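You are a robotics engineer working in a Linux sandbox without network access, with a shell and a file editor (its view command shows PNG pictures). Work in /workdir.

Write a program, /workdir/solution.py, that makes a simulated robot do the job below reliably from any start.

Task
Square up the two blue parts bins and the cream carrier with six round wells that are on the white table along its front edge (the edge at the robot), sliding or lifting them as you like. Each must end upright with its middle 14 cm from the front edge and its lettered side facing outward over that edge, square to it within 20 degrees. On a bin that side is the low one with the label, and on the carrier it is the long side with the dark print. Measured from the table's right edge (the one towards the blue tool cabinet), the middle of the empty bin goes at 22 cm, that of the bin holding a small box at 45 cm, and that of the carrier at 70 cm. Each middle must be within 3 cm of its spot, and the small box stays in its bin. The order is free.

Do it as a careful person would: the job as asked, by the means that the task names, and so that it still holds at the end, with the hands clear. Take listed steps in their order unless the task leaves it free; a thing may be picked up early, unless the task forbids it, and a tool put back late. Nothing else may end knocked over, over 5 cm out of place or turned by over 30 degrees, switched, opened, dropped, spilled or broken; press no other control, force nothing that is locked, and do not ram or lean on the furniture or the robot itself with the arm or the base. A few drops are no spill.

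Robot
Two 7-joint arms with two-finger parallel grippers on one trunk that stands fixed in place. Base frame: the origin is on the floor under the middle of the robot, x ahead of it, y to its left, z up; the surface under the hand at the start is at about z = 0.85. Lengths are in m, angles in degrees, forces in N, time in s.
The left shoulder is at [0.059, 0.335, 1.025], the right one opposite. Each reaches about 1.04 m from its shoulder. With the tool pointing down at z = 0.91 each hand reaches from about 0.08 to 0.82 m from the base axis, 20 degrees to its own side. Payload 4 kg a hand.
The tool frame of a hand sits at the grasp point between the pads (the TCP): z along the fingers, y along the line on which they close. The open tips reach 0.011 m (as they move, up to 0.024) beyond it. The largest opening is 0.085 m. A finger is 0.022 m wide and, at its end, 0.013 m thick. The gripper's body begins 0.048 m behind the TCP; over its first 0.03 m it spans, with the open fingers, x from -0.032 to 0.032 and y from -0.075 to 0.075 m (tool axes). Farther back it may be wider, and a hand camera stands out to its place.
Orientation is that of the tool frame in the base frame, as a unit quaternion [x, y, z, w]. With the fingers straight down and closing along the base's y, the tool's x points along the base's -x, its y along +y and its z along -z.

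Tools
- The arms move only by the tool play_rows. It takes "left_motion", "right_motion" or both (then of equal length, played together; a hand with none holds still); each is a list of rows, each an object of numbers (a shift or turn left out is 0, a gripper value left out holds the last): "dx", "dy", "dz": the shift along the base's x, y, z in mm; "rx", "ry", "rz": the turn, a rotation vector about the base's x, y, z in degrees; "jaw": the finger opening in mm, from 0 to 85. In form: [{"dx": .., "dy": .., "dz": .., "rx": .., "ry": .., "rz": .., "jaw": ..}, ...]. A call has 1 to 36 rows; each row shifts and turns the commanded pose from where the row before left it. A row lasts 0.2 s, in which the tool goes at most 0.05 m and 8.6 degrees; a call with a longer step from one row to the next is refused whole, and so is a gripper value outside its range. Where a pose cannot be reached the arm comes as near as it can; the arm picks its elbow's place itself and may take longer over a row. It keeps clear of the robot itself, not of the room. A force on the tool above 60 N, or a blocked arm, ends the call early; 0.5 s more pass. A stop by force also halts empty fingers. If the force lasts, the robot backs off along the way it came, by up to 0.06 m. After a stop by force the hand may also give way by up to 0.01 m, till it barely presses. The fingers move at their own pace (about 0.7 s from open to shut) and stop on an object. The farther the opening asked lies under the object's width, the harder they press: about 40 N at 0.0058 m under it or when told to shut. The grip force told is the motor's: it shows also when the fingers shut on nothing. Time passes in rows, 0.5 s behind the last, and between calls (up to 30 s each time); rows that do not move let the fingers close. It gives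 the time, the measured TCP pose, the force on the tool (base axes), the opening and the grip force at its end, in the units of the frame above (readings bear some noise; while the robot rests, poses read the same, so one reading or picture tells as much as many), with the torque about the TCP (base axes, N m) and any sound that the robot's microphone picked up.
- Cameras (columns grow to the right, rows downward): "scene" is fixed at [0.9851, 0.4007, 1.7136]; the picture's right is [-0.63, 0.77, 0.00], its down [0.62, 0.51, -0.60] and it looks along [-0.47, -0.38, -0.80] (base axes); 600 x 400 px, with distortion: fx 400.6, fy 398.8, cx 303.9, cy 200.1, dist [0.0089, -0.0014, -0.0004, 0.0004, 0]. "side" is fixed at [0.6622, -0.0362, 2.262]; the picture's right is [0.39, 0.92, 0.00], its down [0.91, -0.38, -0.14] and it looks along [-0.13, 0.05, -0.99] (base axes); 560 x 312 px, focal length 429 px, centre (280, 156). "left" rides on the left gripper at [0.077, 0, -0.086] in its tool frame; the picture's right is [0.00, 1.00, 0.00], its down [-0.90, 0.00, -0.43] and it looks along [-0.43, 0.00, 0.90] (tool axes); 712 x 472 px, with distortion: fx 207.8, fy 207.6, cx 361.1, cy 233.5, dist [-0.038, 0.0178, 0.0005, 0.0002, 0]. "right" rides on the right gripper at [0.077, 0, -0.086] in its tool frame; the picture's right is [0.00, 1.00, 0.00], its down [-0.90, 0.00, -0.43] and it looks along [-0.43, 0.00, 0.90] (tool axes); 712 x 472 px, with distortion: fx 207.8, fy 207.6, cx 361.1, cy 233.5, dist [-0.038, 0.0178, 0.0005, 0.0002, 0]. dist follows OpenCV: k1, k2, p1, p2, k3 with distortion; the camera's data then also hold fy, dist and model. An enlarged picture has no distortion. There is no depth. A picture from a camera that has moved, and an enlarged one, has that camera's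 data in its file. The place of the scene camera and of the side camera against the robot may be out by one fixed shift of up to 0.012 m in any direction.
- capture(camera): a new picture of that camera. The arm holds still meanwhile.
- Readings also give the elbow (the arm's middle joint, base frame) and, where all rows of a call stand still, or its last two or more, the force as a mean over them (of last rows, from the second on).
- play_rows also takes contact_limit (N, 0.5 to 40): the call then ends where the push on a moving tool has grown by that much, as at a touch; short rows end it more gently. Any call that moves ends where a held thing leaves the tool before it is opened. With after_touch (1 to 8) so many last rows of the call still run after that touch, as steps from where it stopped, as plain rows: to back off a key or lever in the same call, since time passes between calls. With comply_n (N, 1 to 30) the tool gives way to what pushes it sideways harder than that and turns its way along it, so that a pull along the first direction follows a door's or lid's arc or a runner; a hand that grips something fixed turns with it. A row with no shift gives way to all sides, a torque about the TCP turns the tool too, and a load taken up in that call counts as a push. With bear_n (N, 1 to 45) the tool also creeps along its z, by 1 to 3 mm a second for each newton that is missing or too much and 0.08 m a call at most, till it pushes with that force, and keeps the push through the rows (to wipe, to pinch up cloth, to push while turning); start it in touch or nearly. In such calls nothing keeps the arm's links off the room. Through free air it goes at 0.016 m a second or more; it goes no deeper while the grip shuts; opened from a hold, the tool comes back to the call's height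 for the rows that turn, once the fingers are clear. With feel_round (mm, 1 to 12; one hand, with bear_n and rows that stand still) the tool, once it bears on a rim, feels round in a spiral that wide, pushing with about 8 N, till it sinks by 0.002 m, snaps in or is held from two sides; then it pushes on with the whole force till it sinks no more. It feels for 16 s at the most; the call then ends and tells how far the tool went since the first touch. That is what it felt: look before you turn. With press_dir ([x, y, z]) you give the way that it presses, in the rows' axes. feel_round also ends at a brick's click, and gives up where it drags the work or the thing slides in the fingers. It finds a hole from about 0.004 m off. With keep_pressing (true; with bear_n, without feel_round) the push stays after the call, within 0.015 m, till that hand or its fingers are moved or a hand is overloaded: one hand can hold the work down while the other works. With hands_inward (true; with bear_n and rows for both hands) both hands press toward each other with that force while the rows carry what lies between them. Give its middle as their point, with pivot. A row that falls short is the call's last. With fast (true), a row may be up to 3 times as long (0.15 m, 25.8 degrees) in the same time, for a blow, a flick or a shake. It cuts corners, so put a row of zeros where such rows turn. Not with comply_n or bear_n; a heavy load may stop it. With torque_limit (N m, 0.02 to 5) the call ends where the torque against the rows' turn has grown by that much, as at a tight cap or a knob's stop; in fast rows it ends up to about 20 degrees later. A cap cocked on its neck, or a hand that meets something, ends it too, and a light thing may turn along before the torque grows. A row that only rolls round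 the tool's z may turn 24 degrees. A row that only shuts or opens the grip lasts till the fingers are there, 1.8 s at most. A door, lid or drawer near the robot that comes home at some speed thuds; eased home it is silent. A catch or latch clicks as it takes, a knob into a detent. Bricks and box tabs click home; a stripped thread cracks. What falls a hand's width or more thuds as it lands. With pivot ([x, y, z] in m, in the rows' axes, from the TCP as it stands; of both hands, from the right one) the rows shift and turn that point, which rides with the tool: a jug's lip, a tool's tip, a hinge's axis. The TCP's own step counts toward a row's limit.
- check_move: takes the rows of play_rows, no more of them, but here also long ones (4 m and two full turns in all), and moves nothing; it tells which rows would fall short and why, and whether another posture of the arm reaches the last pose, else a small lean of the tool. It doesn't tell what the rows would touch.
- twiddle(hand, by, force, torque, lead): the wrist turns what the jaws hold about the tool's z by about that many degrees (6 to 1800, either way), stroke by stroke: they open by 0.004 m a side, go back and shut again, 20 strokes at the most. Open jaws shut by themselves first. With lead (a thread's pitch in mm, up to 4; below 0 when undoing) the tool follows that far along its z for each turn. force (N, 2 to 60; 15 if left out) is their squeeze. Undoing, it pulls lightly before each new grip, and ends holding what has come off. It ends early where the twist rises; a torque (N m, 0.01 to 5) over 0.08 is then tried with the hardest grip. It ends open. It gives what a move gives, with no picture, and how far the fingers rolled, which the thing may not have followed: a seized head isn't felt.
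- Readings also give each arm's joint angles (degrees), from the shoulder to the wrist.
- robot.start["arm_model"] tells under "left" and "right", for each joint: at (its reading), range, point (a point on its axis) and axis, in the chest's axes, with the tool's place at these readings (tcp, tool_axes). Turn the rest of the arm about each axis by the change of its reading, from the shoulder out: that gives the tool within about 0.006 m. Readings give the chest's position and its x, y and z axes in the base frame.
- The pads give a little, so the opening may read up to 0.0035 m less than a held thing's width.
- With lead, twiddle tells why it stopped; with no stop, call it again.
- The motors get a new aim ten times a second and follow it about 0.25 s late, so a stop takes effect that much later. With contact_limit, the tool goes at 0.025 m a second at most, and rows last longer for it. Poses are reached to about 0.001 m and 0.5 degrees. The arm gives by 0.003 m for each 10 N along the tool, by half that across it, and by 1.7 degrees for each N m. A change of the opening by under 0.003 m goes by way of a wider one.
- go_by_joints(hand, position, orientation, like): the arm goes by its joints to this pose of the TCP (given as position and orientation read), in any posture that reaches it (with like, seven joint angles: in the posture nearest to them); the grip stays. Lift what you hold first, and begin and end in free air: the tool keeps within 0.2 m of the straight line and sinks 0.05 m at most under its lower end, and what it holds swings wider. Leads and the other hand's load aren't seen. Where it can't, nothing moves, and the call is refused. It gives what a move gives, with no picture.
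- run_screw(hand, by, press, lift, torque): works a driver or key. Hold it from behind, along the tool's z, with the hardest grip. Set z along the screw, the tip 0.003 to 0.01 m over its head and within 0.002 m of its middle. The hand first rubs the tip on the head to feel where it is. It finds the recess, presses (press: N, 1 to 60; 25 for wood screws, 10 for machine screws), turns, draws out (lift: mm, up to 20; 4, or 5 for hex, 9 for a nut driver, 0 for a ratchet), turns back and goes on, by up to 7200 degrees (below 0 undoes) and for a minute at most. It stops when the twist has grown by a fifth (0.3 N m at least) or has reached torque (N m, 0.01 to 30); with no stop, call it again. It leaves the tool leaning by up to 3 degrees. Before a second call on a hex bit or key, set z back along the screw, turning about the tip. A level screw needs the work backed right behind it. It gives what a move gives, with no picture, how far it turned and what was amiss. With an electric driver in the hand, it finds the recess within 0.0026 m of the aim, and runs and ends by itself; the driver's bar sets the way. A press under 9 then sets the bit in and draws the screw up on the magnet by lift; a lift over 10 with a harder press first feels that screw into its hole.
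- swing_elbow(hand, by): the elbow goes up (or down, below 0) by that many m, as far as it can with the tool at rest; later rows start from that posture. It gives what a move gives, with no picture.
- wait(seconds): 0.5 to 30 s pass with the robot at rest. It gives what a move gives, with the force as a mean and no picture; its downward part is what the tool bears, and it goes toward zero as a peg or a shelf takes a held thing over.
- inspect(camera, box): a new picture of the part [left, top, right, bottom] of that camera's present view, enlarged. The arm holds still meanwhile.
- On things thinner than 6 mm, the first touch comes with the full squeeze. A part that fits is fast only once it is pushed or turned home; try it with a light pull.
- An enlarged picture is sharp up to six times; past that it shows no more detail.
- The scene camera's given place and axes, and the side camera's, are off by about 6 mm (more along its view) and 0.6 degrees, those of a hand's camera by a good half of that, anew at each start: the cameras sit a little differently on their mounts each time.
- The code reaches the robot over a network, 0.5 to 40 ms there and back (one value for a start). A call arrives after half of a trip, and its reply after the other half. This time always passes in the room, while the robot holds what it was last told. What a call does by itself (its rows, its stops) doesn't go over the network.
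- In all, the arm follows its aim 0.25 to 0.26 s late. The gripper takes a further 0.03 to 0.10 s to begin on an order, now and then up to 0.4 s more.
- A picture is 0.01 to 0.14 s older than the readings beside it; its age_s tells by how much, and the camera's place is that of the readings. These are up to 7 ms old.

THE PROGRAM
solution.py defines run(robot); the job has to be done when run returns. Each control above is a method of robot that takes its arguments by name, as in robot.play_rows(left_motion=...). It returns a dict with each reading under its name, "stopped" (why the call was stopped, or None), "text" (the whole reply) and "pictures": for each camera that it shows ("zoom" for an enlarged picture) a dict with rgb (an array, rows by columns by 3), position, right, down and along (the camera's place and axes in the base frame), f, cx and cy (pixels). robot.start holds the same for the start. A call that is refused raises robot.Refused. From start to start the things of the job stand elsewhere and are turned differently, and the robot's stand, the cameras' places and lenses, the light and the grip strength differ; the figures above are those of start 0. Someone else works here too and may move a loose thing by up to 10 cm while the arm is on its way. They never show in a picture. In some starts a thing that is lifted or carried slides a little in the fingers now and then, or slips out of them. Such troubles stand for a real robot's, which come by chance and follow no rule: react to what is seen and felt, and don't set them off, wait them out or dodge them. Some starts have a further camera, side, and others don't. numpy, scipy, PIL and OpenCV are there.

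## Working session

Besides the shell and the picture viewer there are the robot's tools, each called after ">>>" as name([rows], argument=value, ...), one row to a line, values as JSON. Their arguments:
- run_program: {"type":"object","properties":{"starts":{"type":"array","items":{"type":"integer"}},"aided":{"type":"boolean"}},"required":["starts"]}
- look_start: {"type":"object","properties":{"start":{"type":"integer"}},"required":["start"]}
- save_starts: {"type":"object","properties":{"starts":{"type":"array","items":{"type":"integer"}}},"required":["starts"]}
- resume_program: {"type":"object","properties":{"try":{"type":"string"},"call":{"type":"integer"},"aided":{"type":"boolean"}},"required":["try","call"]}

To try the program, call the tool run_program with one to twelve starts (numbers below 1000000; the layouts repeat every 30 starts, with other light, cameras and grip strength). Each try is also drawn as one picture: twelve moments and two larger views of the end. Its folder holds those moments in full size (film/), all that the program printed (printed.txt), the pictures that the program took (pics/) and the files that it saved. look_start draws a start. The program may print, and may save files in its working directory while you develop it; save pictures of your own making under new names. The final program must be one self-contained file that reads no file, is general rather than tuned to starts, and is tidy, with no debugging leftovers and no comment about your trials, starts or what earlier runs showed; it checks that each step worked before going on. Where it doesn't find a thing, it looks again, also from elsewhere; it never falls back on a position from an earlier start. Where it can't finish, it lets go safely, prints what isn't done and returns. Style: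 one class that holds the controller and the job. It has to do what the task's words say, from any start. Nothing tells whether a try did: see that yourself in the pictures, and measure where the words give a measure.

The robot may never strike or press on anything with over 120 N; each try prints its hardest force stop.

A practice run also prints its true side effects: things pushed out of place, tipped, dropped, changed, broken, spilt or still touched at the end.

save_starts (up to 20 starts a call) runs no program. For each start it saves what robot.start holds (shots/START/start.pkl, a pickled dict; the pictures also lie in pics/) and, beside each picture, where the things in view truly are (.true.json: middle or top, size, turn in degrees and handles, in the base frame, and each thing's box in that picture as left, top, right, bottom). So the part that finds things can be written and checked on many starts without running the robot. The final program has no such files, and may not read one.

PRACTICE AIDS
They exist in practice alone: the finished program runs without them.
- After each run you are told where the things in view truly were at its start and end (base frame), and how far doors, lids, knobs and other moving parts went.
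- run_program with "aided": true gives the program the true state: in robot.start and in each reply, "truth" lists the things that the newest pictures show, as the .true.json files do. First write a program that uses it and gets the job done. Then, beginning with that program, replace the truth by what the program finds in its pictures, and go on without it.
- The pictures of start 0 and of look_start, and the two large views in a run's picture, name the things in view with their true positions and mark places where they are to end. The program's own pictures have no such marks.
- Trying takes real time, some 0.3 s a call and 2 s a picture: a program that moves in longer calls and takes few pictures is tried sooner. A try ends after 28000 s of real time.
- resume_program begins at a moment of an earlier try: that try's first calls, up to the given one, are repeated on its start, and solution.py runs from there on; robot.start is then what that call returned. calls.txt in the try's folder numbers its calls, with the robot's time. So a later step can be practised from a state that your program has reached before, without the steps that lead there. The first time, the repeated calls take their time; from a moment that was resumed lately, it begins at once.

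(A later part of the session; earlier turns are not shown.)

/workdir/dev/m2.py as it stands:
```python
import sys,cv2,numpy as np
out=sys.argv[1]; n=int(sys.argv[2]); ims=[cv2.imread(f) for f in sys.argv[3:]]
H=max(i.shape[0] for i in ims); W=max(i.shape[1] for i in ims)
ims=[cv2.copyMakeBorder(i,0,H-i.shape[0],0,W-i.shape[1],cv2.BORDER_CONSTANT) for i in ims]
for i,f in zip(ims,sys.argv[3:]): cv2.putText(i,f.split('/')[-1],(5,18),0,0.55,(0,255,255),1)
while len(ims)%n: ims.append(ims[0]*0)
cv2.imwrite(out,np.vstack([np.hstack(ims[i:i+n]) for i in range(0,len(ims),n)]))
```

>>> run_program(starts=[0,9], aided=true)

```text
start 0: the program crashed; ended at 16 s after 20 calls; force stops 0; side effects: none; picture: runs/004_start0/film.png
truly, at the start (base frame, m): blue parts bin middle [0.614, -0.055, 0.899], turned -40.0 degrees; white table top [1.052, 0.258, 0.85], turned -90.0 degrees; blue parts bin middle [0.647, -0.293, 0.899], turned -178.0 degrees; cylinder carrier middle [0.697, 0.353, 0.865], turned -40.0 degrees; small screw box middle [0.605, -0.053, 0.894], turned -58.0 degrees
truly, at the end (base frame, m): blue parts bin middle [0.614, -0.055, 0.899], turned -40.0 degrees; white table top [1.052, 0.258, 0.85], turned -90.0 degrees; blue parts bin middle [0.647, -0.293, 0.899], turned -178.0 degrees; cylinder carrier middle [0.697, 0.353, 0.865], turned -40.0 degrees; small screw box middle [0.605, -0.053, 0.894], turned -58.0 degrees; black cylinder middle [0.861, 0.014, 0.909], turned 58.0 degrees; black cylinder middle [0.81, 0.067, 0.909], turned 21.0 degrees; black cylinder middle [0.912, 0.069, 0.909], turned 95.0 degrees; black cylinder middle [0.86, 0.12, 0.909], turned -16.0 degrees
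left [0.55, 0.3, 1.2] 0 0 None [0.5498, 0.3, 1.1996] [0.0, 1.0, 0.0, 0.0] [-8.8, 30.5, -31.1, 40.2, 16.4, 112.1, 167.7]
right [0.55, -0.2, 1.2] 0 0 None [0.5507, -0.2008, 1.1999] [0.0, 1.0, 0.0, 0.0] [1.2, 35.7, -43.7, 33.9, 26.6, 116.0, 153.4]
right [np.float64(0.647), np.float64(-0.293), 1.1] 0 0 None [0.6469, -0.2928, 1.1003] [0.0, 1.0, 0.0, 0.0] [-7.4, 46.2, -41.4, 33.4, 29.8, 106.2, 165.1]
right [np.float64(0.507), np.float64(-0.293), 1.02] 0 -25 None [0.5063, -0.2925, 1.0188] [-0.001, 0.976, -0.001, 0.218] [-51.4, 15.7, -70.4, 110.8, 32.1, 42.8, 145.1]
right [np.float64(0.647), np.float64(-0.293), 1.1] -90 0 None [0.6477, -0.2915, 1.1018] [0.706, 0.708, 0.001, 0.0] [-6.0, 45.5, -35.8, 32.9, 25.7, 105.8, 76.8]
right [np.float64(0.647), np.float64(-0.16299999999999998), 1.05] -90 -20 None [0.6467, -0.1638, 1.0503] [0.697, 0.696, -0.122, 0.123] [20.2, 55.1, -24.5, 23.5, 39.0, 112.2, 65.6]
right [np.float64(0.647), np.float64(-0.293), 1.1] -180 0 None [0.6445, -0.1975, 1.0605] [0.825, 0.551, -0.105, 0.073] [20.3, 55.7, 14.2, 16.0, 0.7, 117.2, 56.3]
Traceback (most recent call last):
  File "solution.py", line 40, in run
    move('right',[e[0],e[1],1.10],-270); cap('right',Z)
    ~~~~^^^^^^^^^^^^^^^^^^^^^^^^^^^^^^^
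  File "solution.py", line 22, in move
    st['r']=robot.play_rows(**{h+'_motion':rows[i:i+36]})
            ~~~~~~~~~~~~~~~^^^^^^^^^^^^^^^^^^^^^^^^^^^^^^
Refused: row 1 steps farther than a row can; nothing moved

start 9: the program ran to its end; ended at 57 s after 52 calls; force stops 0; side effects: none; picture: runs/004_start9/film.png
truly, at the start (base frame, m): blue parts bin middle [0.514, -0.055, 0.899], turned -40.0 degrees; white table top [0.953, 0.257, 0.85], turned -90.0 degrees; blue parts bin middle [0.561, -0.277, 0.899], turned -66.0 degrees; cylinder carrier middle [0.562, 0.371, 0.865], turned -40.0 degrees; small screw box middle [0.505, -0.053, 0.894], turned -58.0 degrees; black cylinder middle [0.71, 0.067, 0.909], turned 21.0 degrees; black cylinder middle [0.76, 0.12, 0.909], turned -16.0 degrees; black cylinder middle [0.761, 0.014, 0.909], turned 58.0 degrees; black cylinder middle [0.809, 0.174, 0.909], turned -53.0 degrees
truly, at the end (base frame, m): blue parts bin middle [0.514, -0.055, 0.899], turned -40.0 degrees; white table top [0.953, 0.257, 0.85], turned -90.0 degrees; blue parts bin middle [0.561, -0.277, 0.899], turned -66.0 degrees; cylinder carrier middle [0.562, 0.371, 0.865], turned -40.0 degrees; small screw box middle [0.505, -0.053, 0.894], turned -58.0 degrees; black cylinder middle [0.71, 0.067, 0.909], turned 21.0 degrees; black cylinder middle [0.761, 0.014, 0.909], turned 58.0 degrees; black cylinder middle [0.76, 0.12, 0.909], turned -16.0 degrees; black cylinder middle [0.812, 0.069, 0.909], turned 95.0 degrees; black cylinder middle [0.809, 0.174, 0.909], turned -53.0 degrees
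truly, parts that move: loose back film margin turns from -100 (shut) to 100 (open) degrees: -0 at the start, -0 to -0 on the way, -0 at the end; emergency stop button slides from 0 (shut) to 5 (open) mm: 0 at the start, 0 to 0 on the way, 0 at the end; loose front film margin turns from -100 (shut) to 100 (open) degrees: 0.1 at the start, 0.1 to 0.1 on the way, 0.1 at the end
 0.067, 0.909], 'size': [0.047, 0.047, 0.118], 'yaw': 21.0, 'tilt': 0, 'foot_top_z': [0.85, 0.968]}, {'name': 'black cylinder', 'centre': [0.761, 0.014, 0.909], 'size': [0.047, 0.047, 0.118], 'yaw': 58.0, 'tilt': 0, 'foot_top_z': [0.85, 0.968]}, {'name': 'black cylinder', 'centre': [0.76, 0.12, 0.909], 'size': [0.047, 0.047, 0.118], 'yaw': -16.0, 'tilt': 0, 'foot_top_z': [0.85, 0.968]}, {'name': 'black cylinder', 'centre': [0.812, 0.069, 0.909], 'size': [0.047, 0.047, 0.118], 'yaw': 95.0, 'tilt': 0, 'foot_top_z': [0.85, 0.968]}, {'name': 'black cylinder', 'centre': [0.809, 0.174, 0.909], 'size': [0.047, 0.047, 0.118], 'yaw': -53.0, 'tilt': 0, 'foot_top_z': [0.85, 0.968]}], 'pictures': {}}
{'stopped': None, 'text': 'left hand would fall short: row 1 (row 1: joint 6 at its end (1 is at the shoulder); short by 0.461 m and 18.0 degrees; no clear posture reaches the last pose from here)', 'left hand would fall short': 'row 1 (row 1: joint 6 at its end (1 is at the shoulder); short by 0.461 m and 18.0 degrees; no clear posture reaches the last pose from here)', 'truth': [{'name': 'blue parts bin', 'centre': [0.514, -0.055, 0.899], 'size': [0.14, 0.158, 0.098], 'yaw': -40.0, 'tilt': 0, 'foot_top_z': [0.85, 0.948]}, {'name': 'white table', 'top': [0.953, 0.257, 0.85], 'size': [1.361, 1.405], 'yaw': -90.0}, {'name': 'blue parts bin', 'centre': [0.561, -0.277, 0.899], 'size': [0.138, 0.158, 0.098], 'yaw': -66.0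, 'tilt': 0, 'foot_top_z': [0.85, 0.948]}, {'name': 'cylinder carrier', 'centre': [0.562, 0.371, 0.865], 'size': [0.21, 0.14, 0.03], 'yaw': -40.0, 'tilt': 0, 'foot_top_z': [0.85, 0.88]}, {'name': 'small screw box', 'centre': [0.505, -0.053, 0.894], 'size': [0.088, 0.03, 0.082], 'yaw': -58.0, 'tilt': 0, 'foot_top_z': [0.853, 0.935]}, {'name': 'black cylinder', 'centre': [0.71, 0.067, 0.909], 'size': [0.047, 0.047, 0.118], 'yaw': 21.0, 'tilt': 0, 'foot_top_z': [0.85, 0.968]}, {'name': 'black cylinder', 'centre': [0.761, 0.014, 0.909], 'size': [0.047, 0.047, 0.118], 'yaw': 58.0, 'tilt': 0, 'foot_top_z': [0.85, 0.968]}, {'name': 'black cylinder', 'centre': [0.76, 0.12, 0.909], 'size': [0.047, 0.047, 0.118], 'yaw': -16.0, 'tilt': 0, 'foot_top_z': [0.85, 0.968]}, {'name': 'black cylinder', 'centre': [0.812, 0.069, 0.909], 'size': [0.047, 0.047, 0.118], 'yaw': 95.0, 'tilt': 0, 'foot_top_z': [0.85, 0.968]}, {'name': 'black cylinder', 'centre': [0.809, 0.174, 0.909], 'size': [0.047, 0.047, 0.118], 'yaw': -53.0, 'tilt': 0, 'foot_top_z': [0.85, 0.968]}], 'pictures': {}}
```

```bash
cd /workdir; cut -c1-330 runs/004_start9/printed.txt; cat runs/004_start9/calls.txt | tail -5; P=runs/004_start9/pics; ls $P/*zoom.png; python3 dev/m2.py dev/m.png 3 $(ls $P/*zoom.png | head -9);  python3 dev/m2.py dev/m1.png 3 $(ls $P/*zoom.png | tail -n +10) $P/002_left.png $P/004_right.png
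```

```text
left [0.55, 0.3, 1.2] 0 0 None [0.5499, 0.3006, 1.2003] [0.0, 1.0, -0.001, 0.001] [-6.1, 29.5, -23.3, 40.3, 12.1, 111.7, 170.1]
right [0.55, -0.2, 1.2] 0 0 None [0.5521, -0.2003, 1.1993] [0.0, 1.0, 0.0, 0.0] [3.1, 34.8, -36.5, 33.7, 22.0, 115.3, 155.4]
right [np.float64(0.561), np.float64(-0.277), 1.1] 0 0 None [0.559, -0.2777, 1.1028] [0.0, 1.0, 0.0, 0.0] [-13.5, 30.8, -38.1, 60.6, 18.5, 94.0, 160.9]
right [np.float64(0.42100000000000004), np.float64(-0.277), 1.02] 0 -25 None [0.4197, -0.2764, 1.0194] [0.0, 0.976, 0.0, 0.217] [-32.6, -7.0, -39.8, 122.2, -1.8, 38.3, 173.2]
right [np.float64(0.561), np.float64(-0.277), 1.1] -90 0 None [0.5629, -0.2759, 1.0977] [0.707, 0.707, 0.001, 0.001] [-11.9, 30.8, -35.1, 60.7, 17.2, 93.0, 71.8]
right [np.float64(0.561), np.float64(-0.14700000000000002), 1.05] -90 -20 None [0.5583, -0.1472, 1.0509] [0.697, 0.696, -0.122, 0.121] [17.8, 41.4, -29.1, 52.9, 33.9, 102.4, 50.9]
right [np.float64(0.561), np.float64(-0.277), 1.1] -180 0 None [0.5634, -0.2775, 1.0996] [1.0, 0.002, 0.002, -0.001] [-2.4, 28.0, -15.2, 60.8, 6.9, 91.8, -10.6]
right [np.float64(0.561), np.float64(-0.277), 1.1] -270 0 None [0.5615, -0.2769, 1.0997] [0.709, -0.705, 0.0, -0.001] [7.0, 26.7, 2.2, 61.7, -1.1, 91.5, -94.9]
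right [np.float64(0.561), np.float64(-0.41700000000000004), 1.03] -270 -25 None [0.5595, -0.4179, 1.0312] [-0.688, 0.692, 0.156, 0.153] [-23.9, 34.4, -0.1, 66.7, -22.8, 89.7, -64.3]
right [np.float64(0.514), np.float64(-0.055), 1.1] -180 0 None [0.5159, -0.0527, 1.0995] [1.0, 0.0, -0.002, -0.001] [22.5, 33.0, -18.5, 53.0, 9.7, 95.4, -37.3]
right [np.float64(0.514), np.float64(-0.055), 1.1] -40 0 None [0.514, -0.0566, 1.0993] [0.344, 0.939, 0.003, -0.001] [10.1, 37.5, -48.5, 54.0, 27.1, 97.7, 91.9]
right [0.4, -0.25, 1.2] 0 0 None [0.3979, -0.249, 1.1996] [0.0, 1.0, -0.001, 0.0] [-38.1, 14.6, -70.6, 71.0, 14.2, 103.7, 151.6]
left [np.float64(0.562), np.float64(0.371), 1.05] 0 0 None [0.5606, 0.3711, 1.0511] [-0.001, 1.0, 0.001, -0.001] [-18.2, 29.0, -23.5, 69.5, 11.3, 83.8, 176.0]
left [np.float64(0.4620000000000001), np.float64(0.251), 1.0] 50 -20 None [0.4612, 0.2511, 0.9972] [-0.415, 0.893, 0.072, 0.158] [11.1, 13.5, -17.6, 105.0, 27.3, 60.6, 88.9]
left [np.float64(0.562), np.float64(0.371), 1.05] 140 0 None [0.564, 0.3698, 1.0521] [0.939, -0.343, 0.001, 0.001] [-4.4, 27.3, 0.7, 69.5, -0.5, 83.2, 45.2]
left [np.float64(0.562), np.float64(0.371), 1.05] 230 0 None [0.562, 0.3721, 1.0496] [0.906, 0.424, 0.0, 0.003] [6.3, 27.4, 19.5, 70.9, -9.3, 83.1, -37.9]
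left [np.float64(0.514), np.float64(-0.055), 1.1] 50 0 None [0.5134, -0.0573, 1.0998] [-0.421, 0.907, -0.001, 0.001] [35.0, 45.2, -21.0, 30.5, 15.4, 105.6, 84.4]
{'stopped': None, 'text': 'left hand would fall short: row 1, 2 (row 1: joint 6, 7 at its end (1 is at the shoulder); short by 0.037 m and 78.0 degrees; another posture of the arm reaches the last pose)', 'left hand would fall short': 'row 1, 2 (row 1: joint 6, 7 at its end (1 is at the shoulder); short by 0.037 m and 78.0 degre
{'stopped': None, 'text': 'every row is in reach', 'every row is in reach': '', 'truth': [{'name': 'blue parts bin', 'centre': [0.514, -0.055, 0.899], 'size': [0.14, 0.158, 0.098], 'yaw': -40.0, 'tilt': 0, 'foot_top_z': [0.85, 0.948]}, {'name': 'white table', 'top': [0.953, 0.257, 0.85], 'size': [1.361, 1.405], 'yaw': -90.0}, {'
{'stopped': None, 'text': 'left hand would fall short: row 1 (row 1: joint 6 at its end (1 is at the shoulder); short by 0.461 m and 18.0 degrees; no clear posture reaches the last pose from here)', 'left hand would fall short': 'row 1 (row 1: joint 6 at its end (1 is at the shoulder); short by 0.461 m and 18.0 degrees; no clear
48 57.2 s capture
49 57.2 s inspect
50 57.3 s check_move
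51 57.3 s check_move
52 57.4 s check_move
runs/004_start9/pics/008_zoom.png
runs/004_start9/pics/011_zoom.png
runs/004_start9/pics/015_zoom.png
runs/004_start9/pics/018_zoom.png
runs/004_start9/pics/022_zoom.png
runs/004_start9/pics/025_zoom.png
runs/004_start9/pics/029_zoom.png
runs/004_start9/pics/032_zoom.png
runs/004_start9/pics/036_zoom.png
runs/004_start9/pics/039_zoom.png
runs/004_start9/pics/042_zoom.png
runs/004_start9/pics/046_zoom.png
runs/004_start9/pics/049_zoom.png
runs/004_start9/pics/053_zoom.png
runs/004_start9/pics/057_zoom.png
```

View /workdir/dev/m.png

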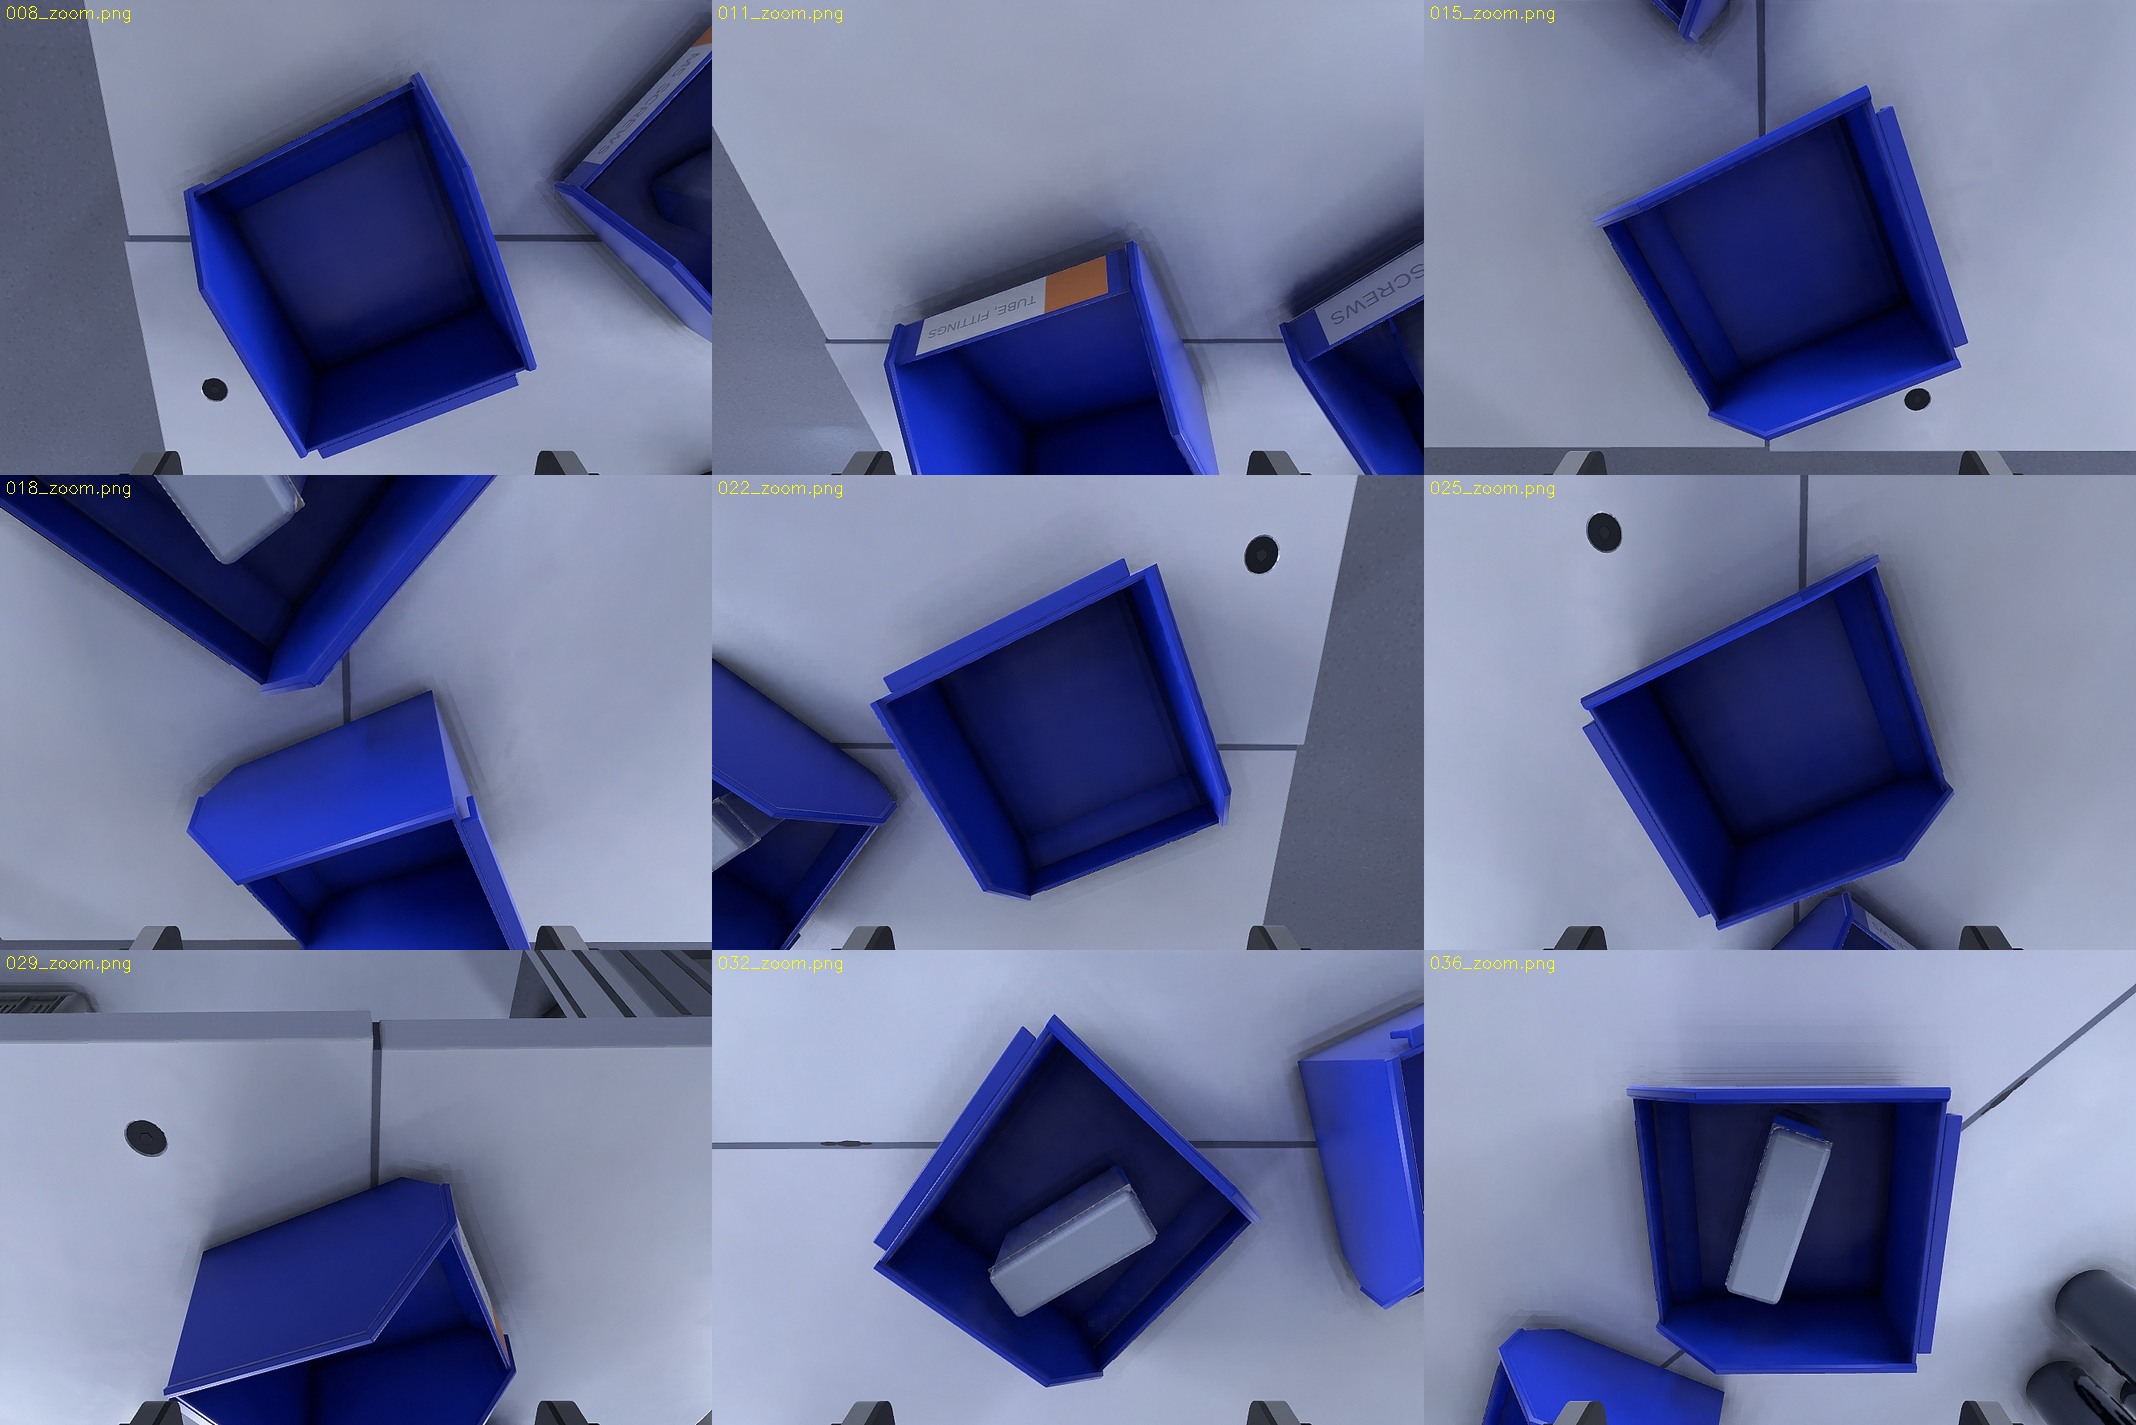

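View /workdir/dev/m1.png

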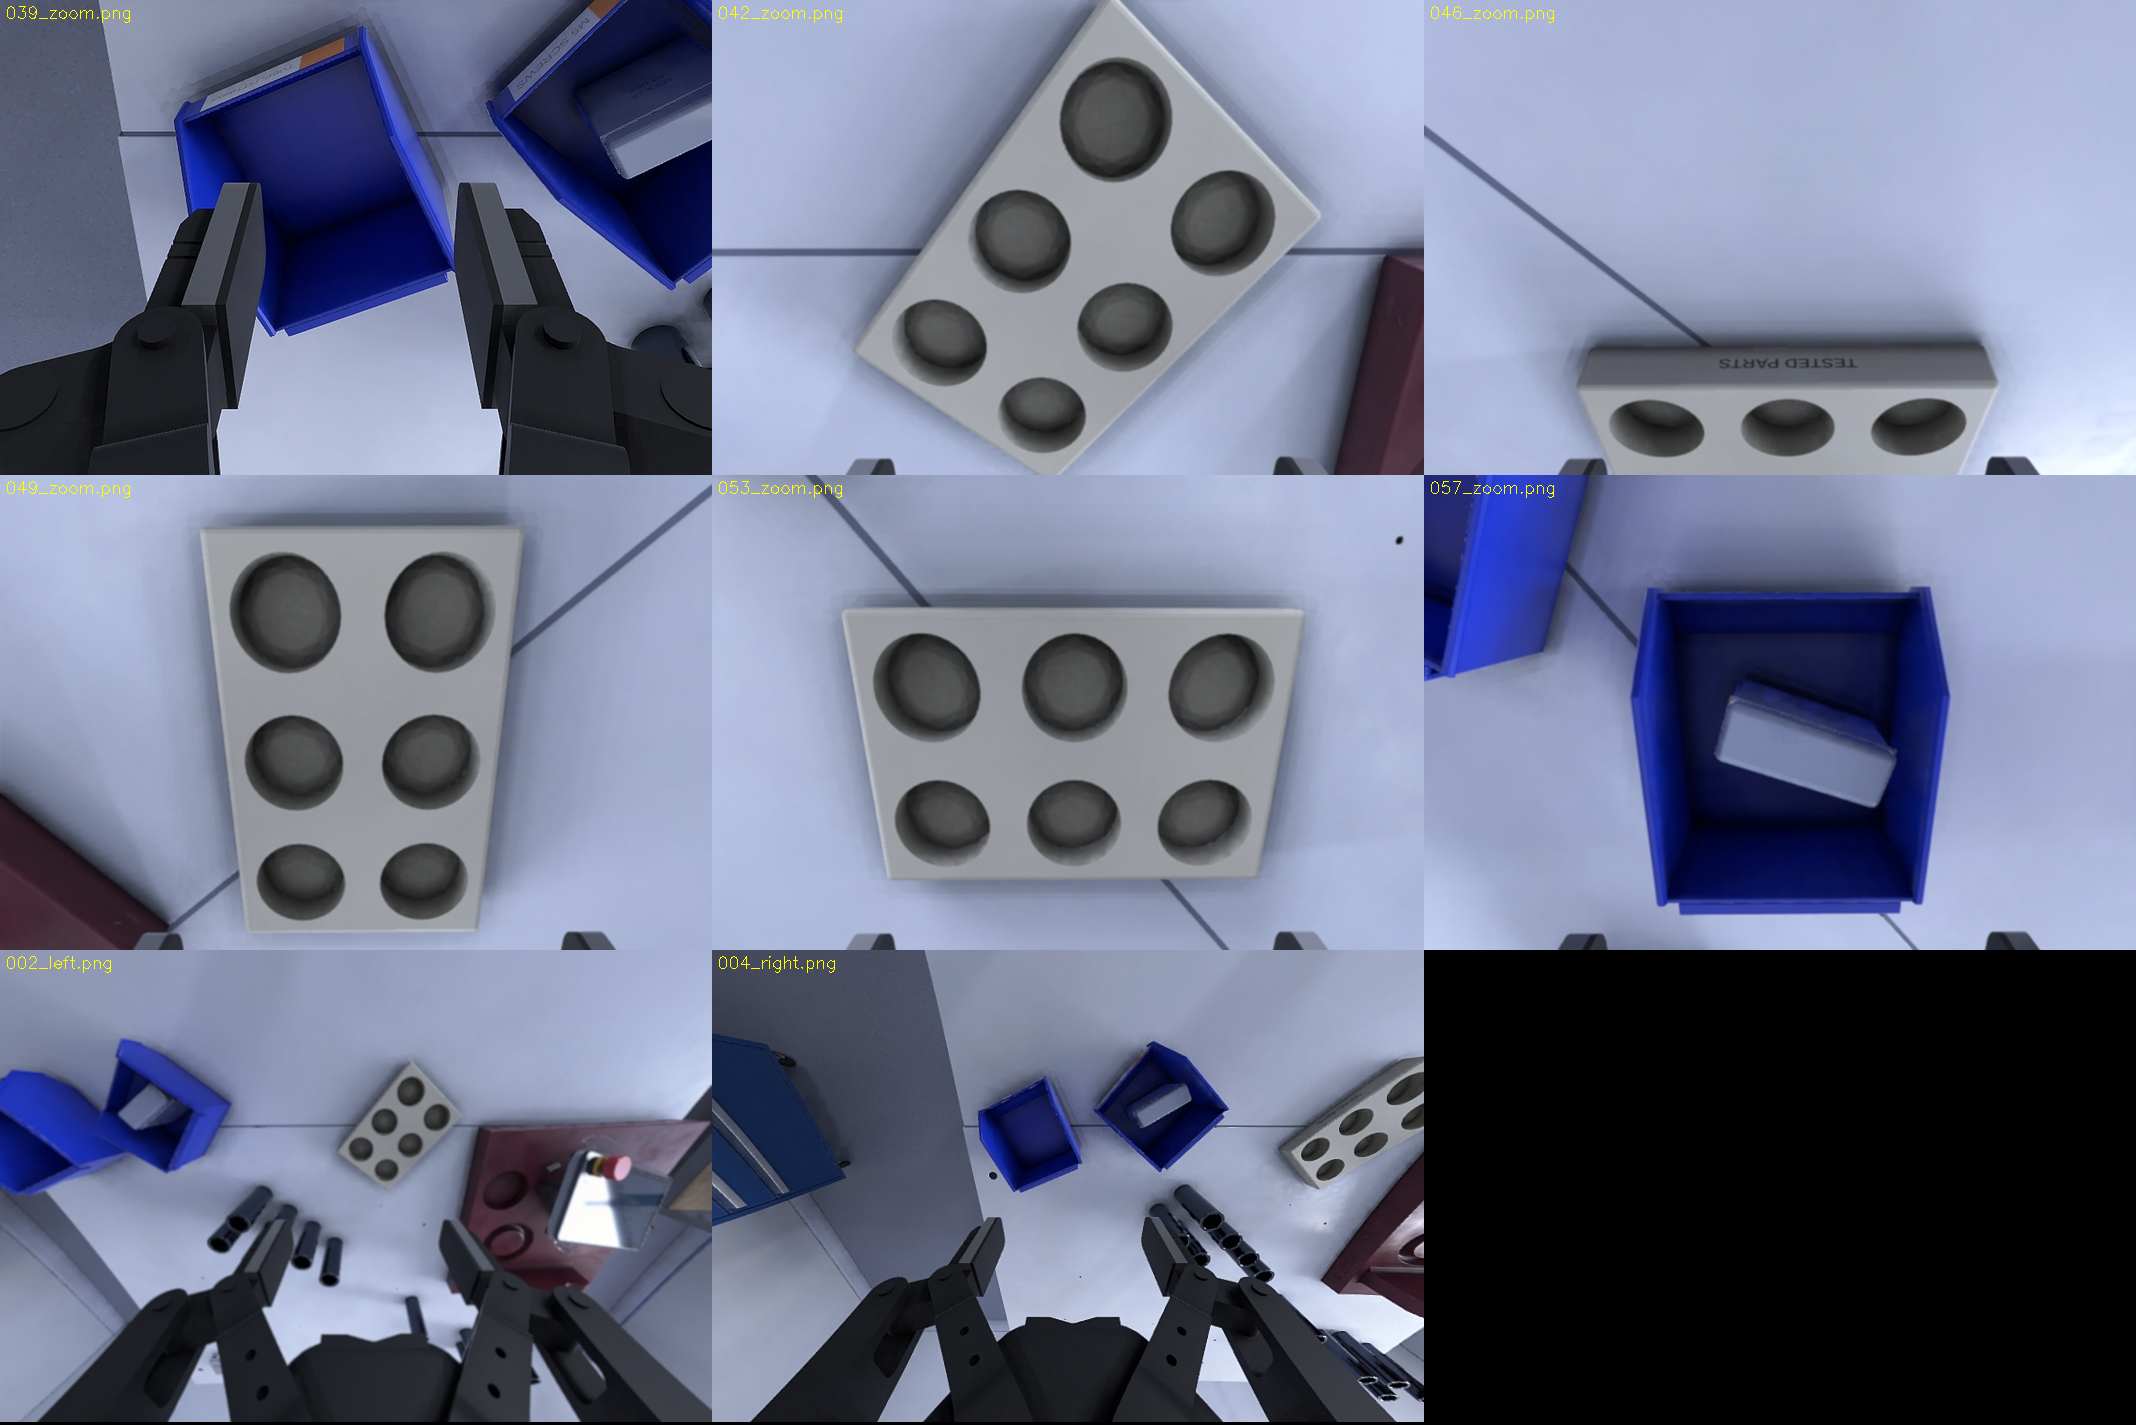

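```bash
cd /workdir; cat > dev/geo.py <<'E'
import pickle,numpy as np,cv2
from scipy.spatial.transform import Rotation as R
from scipy.optimize import least_squares
start,log=pickle.load(open('runs/004_start9/log.pkl','rb'))
Z=[(r['pictures']['zoom'],r['at']) for r in log if 'zoom' in r['pictures']]
names=['008','011','015','018','022','025','029','032','036','039','042','046','049','053','057']
Z=dict(zip(names,Z))
hand=lambda n:'right' if int(n)<40 else 'left'
def proj(p,P,err):
    A=np.array([p['right'],p['down'],p['along']]); c=(P-p['position'])@A.T
    c=R.from_rotvec(err[3:]).apply(c-err[:3]); return c[:,:2]/c[:,2:]*p['f']+[p['cx'],p['cy']]
def W(o,L):
    x,y,a=o; return R.from_euler('z',a,degrees=True).apply(L)+[x,y,0.85]
E=(0.561,-0.277,-66); B=(0.514,-0.055,-40); C=(0.562,0.371,-40)
# hand-picked corners in the montage (montage px)
off={n:(712*(i%3),475*((i%9)//3)) for i,n in enumerate(names)}
# keys: BT back top, ST slope top, FT front top, FB front bottom of low wall, CF chamfer foot, BF back foot, LP lip
obs=[('008',E,'FT',1,(185,192)),('008',E,'ST',1,(199,290)),('008',E,'BT',1,(301,458)),('008',E,'BT',-1,(536,368)),('008',E,'FT',-1,(419,73)),('008',E,'ST',-1,(472,168)),('008',E,'LP',1,(322,459)),('008',E,'LP',-1,(519,385)),
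('015',E,'BT',1,(1868,86)),('015',E,'LP',1,(1892,107)),('015',E,'LP',-1,(1968,342)),('015',E,'BT',-1,(1960,366)),('015',E,'ST',-1,(1766,439)),('015',E,'FT',-1,(1709,415)),('015',E,'FT',1,(1594,220)),
('018',E,'BF',1,(432,690)),('018',E,'CF',1,(237,767)),('018',E,'FB',1,(199,797)),('018',E,'FT',1,(187,830)),('018',E,'ST',1,(238,884)),
('029',E,'BF',-1,(204,1251)),('029',E,'CF',-1,(403,1177)),('029',E,'FB',-1,(449,1185)),('029',E,'BT',-1,(164,1392)),('029',E,'ST',-1,(373,1340)),
('022',E,'BT',-1,(1157,564)),('022',E,'BT',1,(871,703)),('022',E,'LP',1,(883,679)),('022',E,'LP',-1,(1125,559)),('022',E,'ST',1,(984,890)),('022',E,'FT',1,(1030,900)),('022',E,'FT',-1,(1226,825)),('022',E,'ST',-1,(1231,794)),
('025',E,'BT',-1,(1581,700)),('025',E,'LP',-1,(1582,729)),('025',E,'LP',1,(1700,917)),('025',E,'BT',1,(1718,929)),('025',E,'ST',1,(1904,861)),('025',E,'FT',1,(1953,790)),('025',E,'FT',-1,(1877,555)),
('036',B,'BT',-1,(1950,1088)),('036',B,'BT',1,(1917,1372)),('036',B,'ST',1,(1716,1373)),('036',B,'FT',1,(1656,1327)),('036',B,'FT',-1,(1627,1089)),('036',B,'LP',-1,(1963,1115)),('036',B,'LP',1,(1932,1353)),
('032',B,'BT',-1,(1053,1015)),('032',B,'BT',1,(874,1268)),('032',B,'ST',1,(1046,1387)),('032',B,'FT',1,(1102,1376)),('032',B,'LP',1,(874,1243)),('032',B,'LP',-1,(1022,1026)),
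]
import sys
keys=['BT','ST','FT','FB','CF','BF','LP']
init=dict(BT=(.069,.069,.098),ST=(.069,-.04,.098),FT=(.069,-.079,.055),FB=(.069,-.079,.03),CF=(.067,-.055,0),BF=(.067,.068,0),LP=(.057,.079,.09))
for flip in (1,-1):
  def res(v):
    err=v[:6]; G=dict(zip(keys,v[6:].reshape(-1,3))); out=[]
    for n,o,k,s,uv in obs:
        L=G[k]*[s*flip*(1 if o is E else 1),1,1]
        r=[proj(Z[n][0],W(o,(G[k]*[ss,1,1])[None]),err)[0]-(np.array(uv)-off[n]) for ss in (1,-1)]
        out.append(min(r,key=np.linalg.norm))
    pri=[(G['CF'][2])*3e3,G['BF'][2]*3e3,(G['BT'][2]-.098)*3e3,(G['ST'][2]-.098)*3e3,(G['FB'][0]-G['FT'][0])*3e3,(G['CF'][0]-G['BF'][0])*3e3]
    return np.r_[np.ravel(out),err[:3]/.005,err[3:]/.006,pri]
  v=np.r_[np.zeros(6),np.ravel([init[k] for k in keys])]
  s=least_squares(res,v,loss='soft_l1',f_scale=2,x_scale=.001)
  print('err mm',s.x[:3]*1000,'deg',np.degrees(s.x[3:6])); print(dict(zip(keys,np.round(s.x[6:].reshape(-1,3)*1000,1).tolist())))
  r=s.fun[:2*len(obs)].reshape(-1,2); print(np.round(np.linalg.norm(r,axis=1),1)); break
np.save('dev/err9r.npy',s.x[:6])
# carrier
ob=[('049',(-1,1),(201,527)),('049',(1,1),(523,526)),('049',(1,-1),(478,931)),('049',(-1,-1),(248,931)),('053',0,(843,609)),('053',0,(1304,610)),('053',0,(1259,878)),('053',0,(889,878)),('042',0,(1322,215)),('042',0,(854,350)),('046',0,(1577,383)),('046',0,(1999,381))]
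cor=np.array([[sx*.105,sy*.07,.03] for sx in (1,-1) for sy in (1,-1)])
def res(err):
    out=[]
    for n,_,uv in ob:
        r=proj(Z[n][0],W(C,cor),err)-(np.array(uv)-off[n]); out.append(r[np.argmin(np.linalg.norm(r,axis=1))])
    return np.r_[np.ravel(out),err[:3]/.005,err[3:]/.006]
s=least_squares(res,np.zeros(6),x_scale=.001); print('left err',s.x[:3]*1000,np.degrees(s.x[3:]),np.round(s.fun,1)); errL=s.x
np.save('dev/err9l.npy',errL)
ims=[]
for n in ('042','049','053'):
    gx,gy=np.meshgrid(np.arange(-125,125,.5)/1000,np.arange(-90,90,.5)/1000)
    uv=proj(Z[n][0],W(C,np.c_[gx.ravel(),gy.ravel(),gx.ravel()*0+.03]),errL).reshape(gx.shape+(2,)).astype(np.float32)
    im=cv2.remap(Z[n][0]['rgb'],uv,None,cv2.INTER_LINEAR); ims.append(im)
    g=im.mean(2); nn,lab,stt,cen=cv2.connectedComponentsWithStats((g<np.median(g[60:300,60:440])*0.85).astype(np.uint8))
    print(n,[(np.round(cen[i]/2-[125,90],1).tolist(),stt[i,2]/2,stt[i,3]/2) for i in range(1,nn) if 4000<stt[i,4]<10000])
gx,gz=np.meshgrid(np.arange(-125,125,.5)/1000,np.arange(45,-15,-.5)/1000)
uv=proj(Z['046'][0],W(C,np.c_[gx.ravel(),gx.ravel()*0-.07,gz.ravel()]),errL).reshape(gx.shape+(2,)).astype(np.float32)
ims.append(cv2.remap(Z['046'][0]['rgb'],uv,None,cv2.INTER_LINEAR))
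gx,gz=np.meshgrid(np.arange(-125,125,.5)/1000,np.arange(100,0,-.5)/1000)
uv=proj(Z['011'][0],W(E,np.c_[gx.ravel(),gx.ravel()*0-.077,gz.ravel()]),np.load('dev/err9r.npy')).reshape(gx.shape+(2,)).astype(np.float32)
ims.append(cv2.remap(Z['011'][0]['rgb'],uv,None,cv2.INTER_LINEAR))
cv2.imwrite('dev/m.png',np.vstack(ims)[:,:,::-1])
E
python3 dev/geo.py
```

```text
err mm [-0.915609   -1.78593729 -1.03168347] deg [ 0.22253521 -0.11905036 -0.12468435]
{'BT': [69.0, 71.4, 97.6], 'ST': [68.1, -36.1, 98.7], 'FT': [67.8, -79.1, 45.2], 'FB': [67.8, -78.5, 17.7], 'CF': [68.0, -55.8, -0.2], 'BF': [68.0, 70.7, -0.1], 'LP': [58.0, 78.2, 96.9]}
[2.3 1.  1.3 1.6 1.1 3.4 0.8 1.4 1.7 2.7 0.9 1.5 2.7 0.9 0.1 0.6 1.7 0.7
 0.5 3.  1.1 1.3 0.7 1.8 1.3 0.4 2.1 1.2 0.3 2.  4.  1.4 1.  0.6 1.7 1.9
 2.4 0.3 3.3 2.  2.  2.7 2.  0.9 1.3 2.4 2.3 3.  0.4 1.5 0.4 0.9 3.5]
left err [-1.53348487  1.00532601 -1.12244395] [ 0.17489638  0.10387343 -0.01368693] [ 0.3  4.7  1.4  4.5  0.1  1.1 -0.5  1.8 -4.2 -1.  -2.1 -1.6 -5.  -1.7
 -2.4 -0.9  4.3 -2.8  0.4 -3.9  2.3 -1.5  4.6  0.1 -0.3  0.2 -0.2  0.5
  0.3 -0. ]
042 [([-110.9, -73.2], np.float64(43.0), np.float64(51.0)), ([-68.8, -34.4], np.float64(49.5), np.float64(50.5)), ([1.6, -33.2], np.float64(47.5), np.float64(50.0)), ([71.9, -33.1], np.float64(45.0), np.float64(49.5)), ([-68.9, 36.7], np.float64(49.5), np.float64(50.0)), ([1.6, 36.7], np.float64(47.5), np.float64(50.0)), ([72.2, 36.9], np.float64(45.5), np.float64(50.0)), ([111.1, 73.5], np.float64(41.0), np.float64(48.5))]
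049 [([-121.5, 1.4], np.float64(8.0), np.float64(180.0)), ([-70.0, -33.5], np.float64(49.0), np.float64(46.5)), ([-0.1, -33.4], np.float64(49.5), np.float64(47.0)), ([70.3, -32.4], np.float64(49.0), np.float64(46.5)), ([-70.9, 36.9], np.float64(49.5), np.float64(49.5)), ([-0.0, 37.2], np.float64(49.0), np.float64(50.0)), ([71.3, 37.7], np.float64(49.0), np.float64(50.0))]
053 [([-70.0, -35.1], np.float64(50.5), np.float64(45.5)), ([0.7, -34.7], np.float64(49.5), np.float64(45.5)), ([70.5, -34.1], np.float64(47.5), np.float64(45.0)), ([-69.5, 34.8], np.float64(50.5), np.float64(48.5)), ([1.2, 35.1], np.float64(49.5), np.float64(48.5)), ([71.3, 36.0], np.float64(47.5), np.float64(47.5))]
```

View /workdir/dev/m.png

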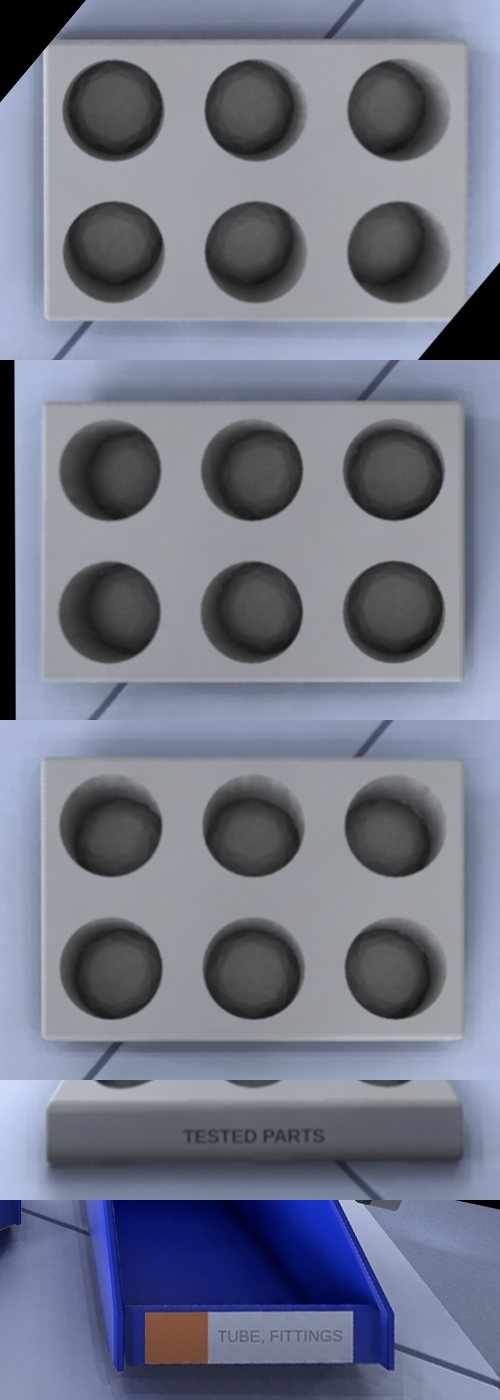

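```bash
cd /workdir; cat > solution.py <<'E'
import numpy as np, pickle
from scipy.spatial.transform import Rotation as R
def run(robot):
    st={'r':robot.start}
    cmd={h:(np.array(robot.start[h+'_position']),0.0) for h in ('left','right')}
    def move(h,p,yaw,jaw=None,step=40,turn=20,still=0,**kw):
        p0,y0=cmd[h]; d=(np.array(p)-p0)*1000
        n=int(max(1,np.ceil(np.linalg.norm(d)/step),np.ceil(abs(yaw-y0)/turn)))
        if np.linalg.norm(d)>1e-6: n=max(n,int(np.ceil(abs(yaw-y0)/8)))
        row=dict(zip(['dx','dy','dz','rz'],map(float,np.r_[d/n,(yaw-y0)/n])))
        if jaw is not None: row['jaw']=jaw
        rows=[row]*n+[{}]*still
        for i in range(0,len(rows),36):
            st['r']=r=robot.play_rows(**{h+'_motion':rows[i:i+36]},**kw)
            if r['stopped']: break
        cmd[h]=(np.array(p,float),yaw)
        q=R.from_quat(r[h+'_orientation'])*R.from_quat([0,1,0,0]).inv()
        print(r['time'],h,np.round(p,4),round(yaw),r['stopped'],'err',np.round((r[h+'_position']-np.array(p))*1000,1),np.round(q.as_euler('xyz',degrees=True),1),'F',r[h+'_force'],r[h+'_ft_torque'],'gap',r[h+'_finger_gap'],r[h+'_gripper_force'],r[h+'_joint angles'][5:], [k for k in r if k not in robot.start and 'allow' not in k])
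        if r['stopped']:
            print(r['text'][:300])
            cmd[h]=(np.array(r[h+'_position']),yaw)
    def truth(h):
        r=robot.capture(camera=h)
        T=r['truth']
        print('   ',[(t['name'][:10],t['centre'],t['yaw'],t['tilt']) for t in T if any(k in t['name'] for k in ('bin','carrier','box'))])
    T=robot.start['truth']
    bins=[t for t in T if 'bin' in t['name']]; bins.sort(key=lambda t:t['centre'][1])
    car=[t for t in T if 'carrier' in t['name']][0]
    gy=bins[1]['centre'][1]+0.055; gx=bins[1]['centre'][0]-0.134
    def rot(a,v): a=np.radians(a); return np.array([np.cos(a)*v[0]-np.sin(a)*v[1],np.sin(a)*v[0]+np.cos(a)*v[1]])
    def job(h,t,loc,gyaw,z,jaw,goal,lo,hi):
        c=np.array(t['centre'][:2]); a=t['yaw']; turn=(-90-a+180)%360-180
        y=[y for y in a+gyaw+180*np.arange(-4,5) if lo<=y<=hi and lo<=y+turn<=hi]
        y=min(y,key=lambda y:abs(y-cmd[h][1]))
        p=c+rot(a,loc); g=np.array(goal)+rot(-90,loc)
        move(h,[*p,1.02],y,jaw); truth(h)
        move(h,[*p,z+0.045],y); 
        move(h,[*p,z],y,step=10,contact_limit=6,still=3); 
        move(h,[*p,z],y,jaw=0); move(h,[*p,z],y,still=3); truth(h)
        move(h,[*p,z+0.015],y,step=5,still=4); truth(h)
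        move(h,[*g,z+0.015],y+turn,step=15,turn=5,still=3); truth(h)
        move(h,[*g,z-0.004],y+turn,step=5,contact_limit=5,still=0); truth(h)
        move(h,cmd[h][0],y+turn,jaw=jaw)
        move(h,[*g,1.05],y+turn); truth(h)
    move('left',[0.4,0.4,1.1],30)
    job('right',bins[0],(0.0665,0.005),90,0.938,40,(gx,gy-0.21),-325,-15)
    job('right',bins[1],(0.0665,0.015),90,0.938,30,(gx,gy+0.02),-325,-15)
    move('right',[0.4,-0.4,1.1],cmd['right'][1])
    job('left',car,(0,0),0,0.885,55,(gx,gy+0.27),15,325)
E
```

```text
(no output)
```

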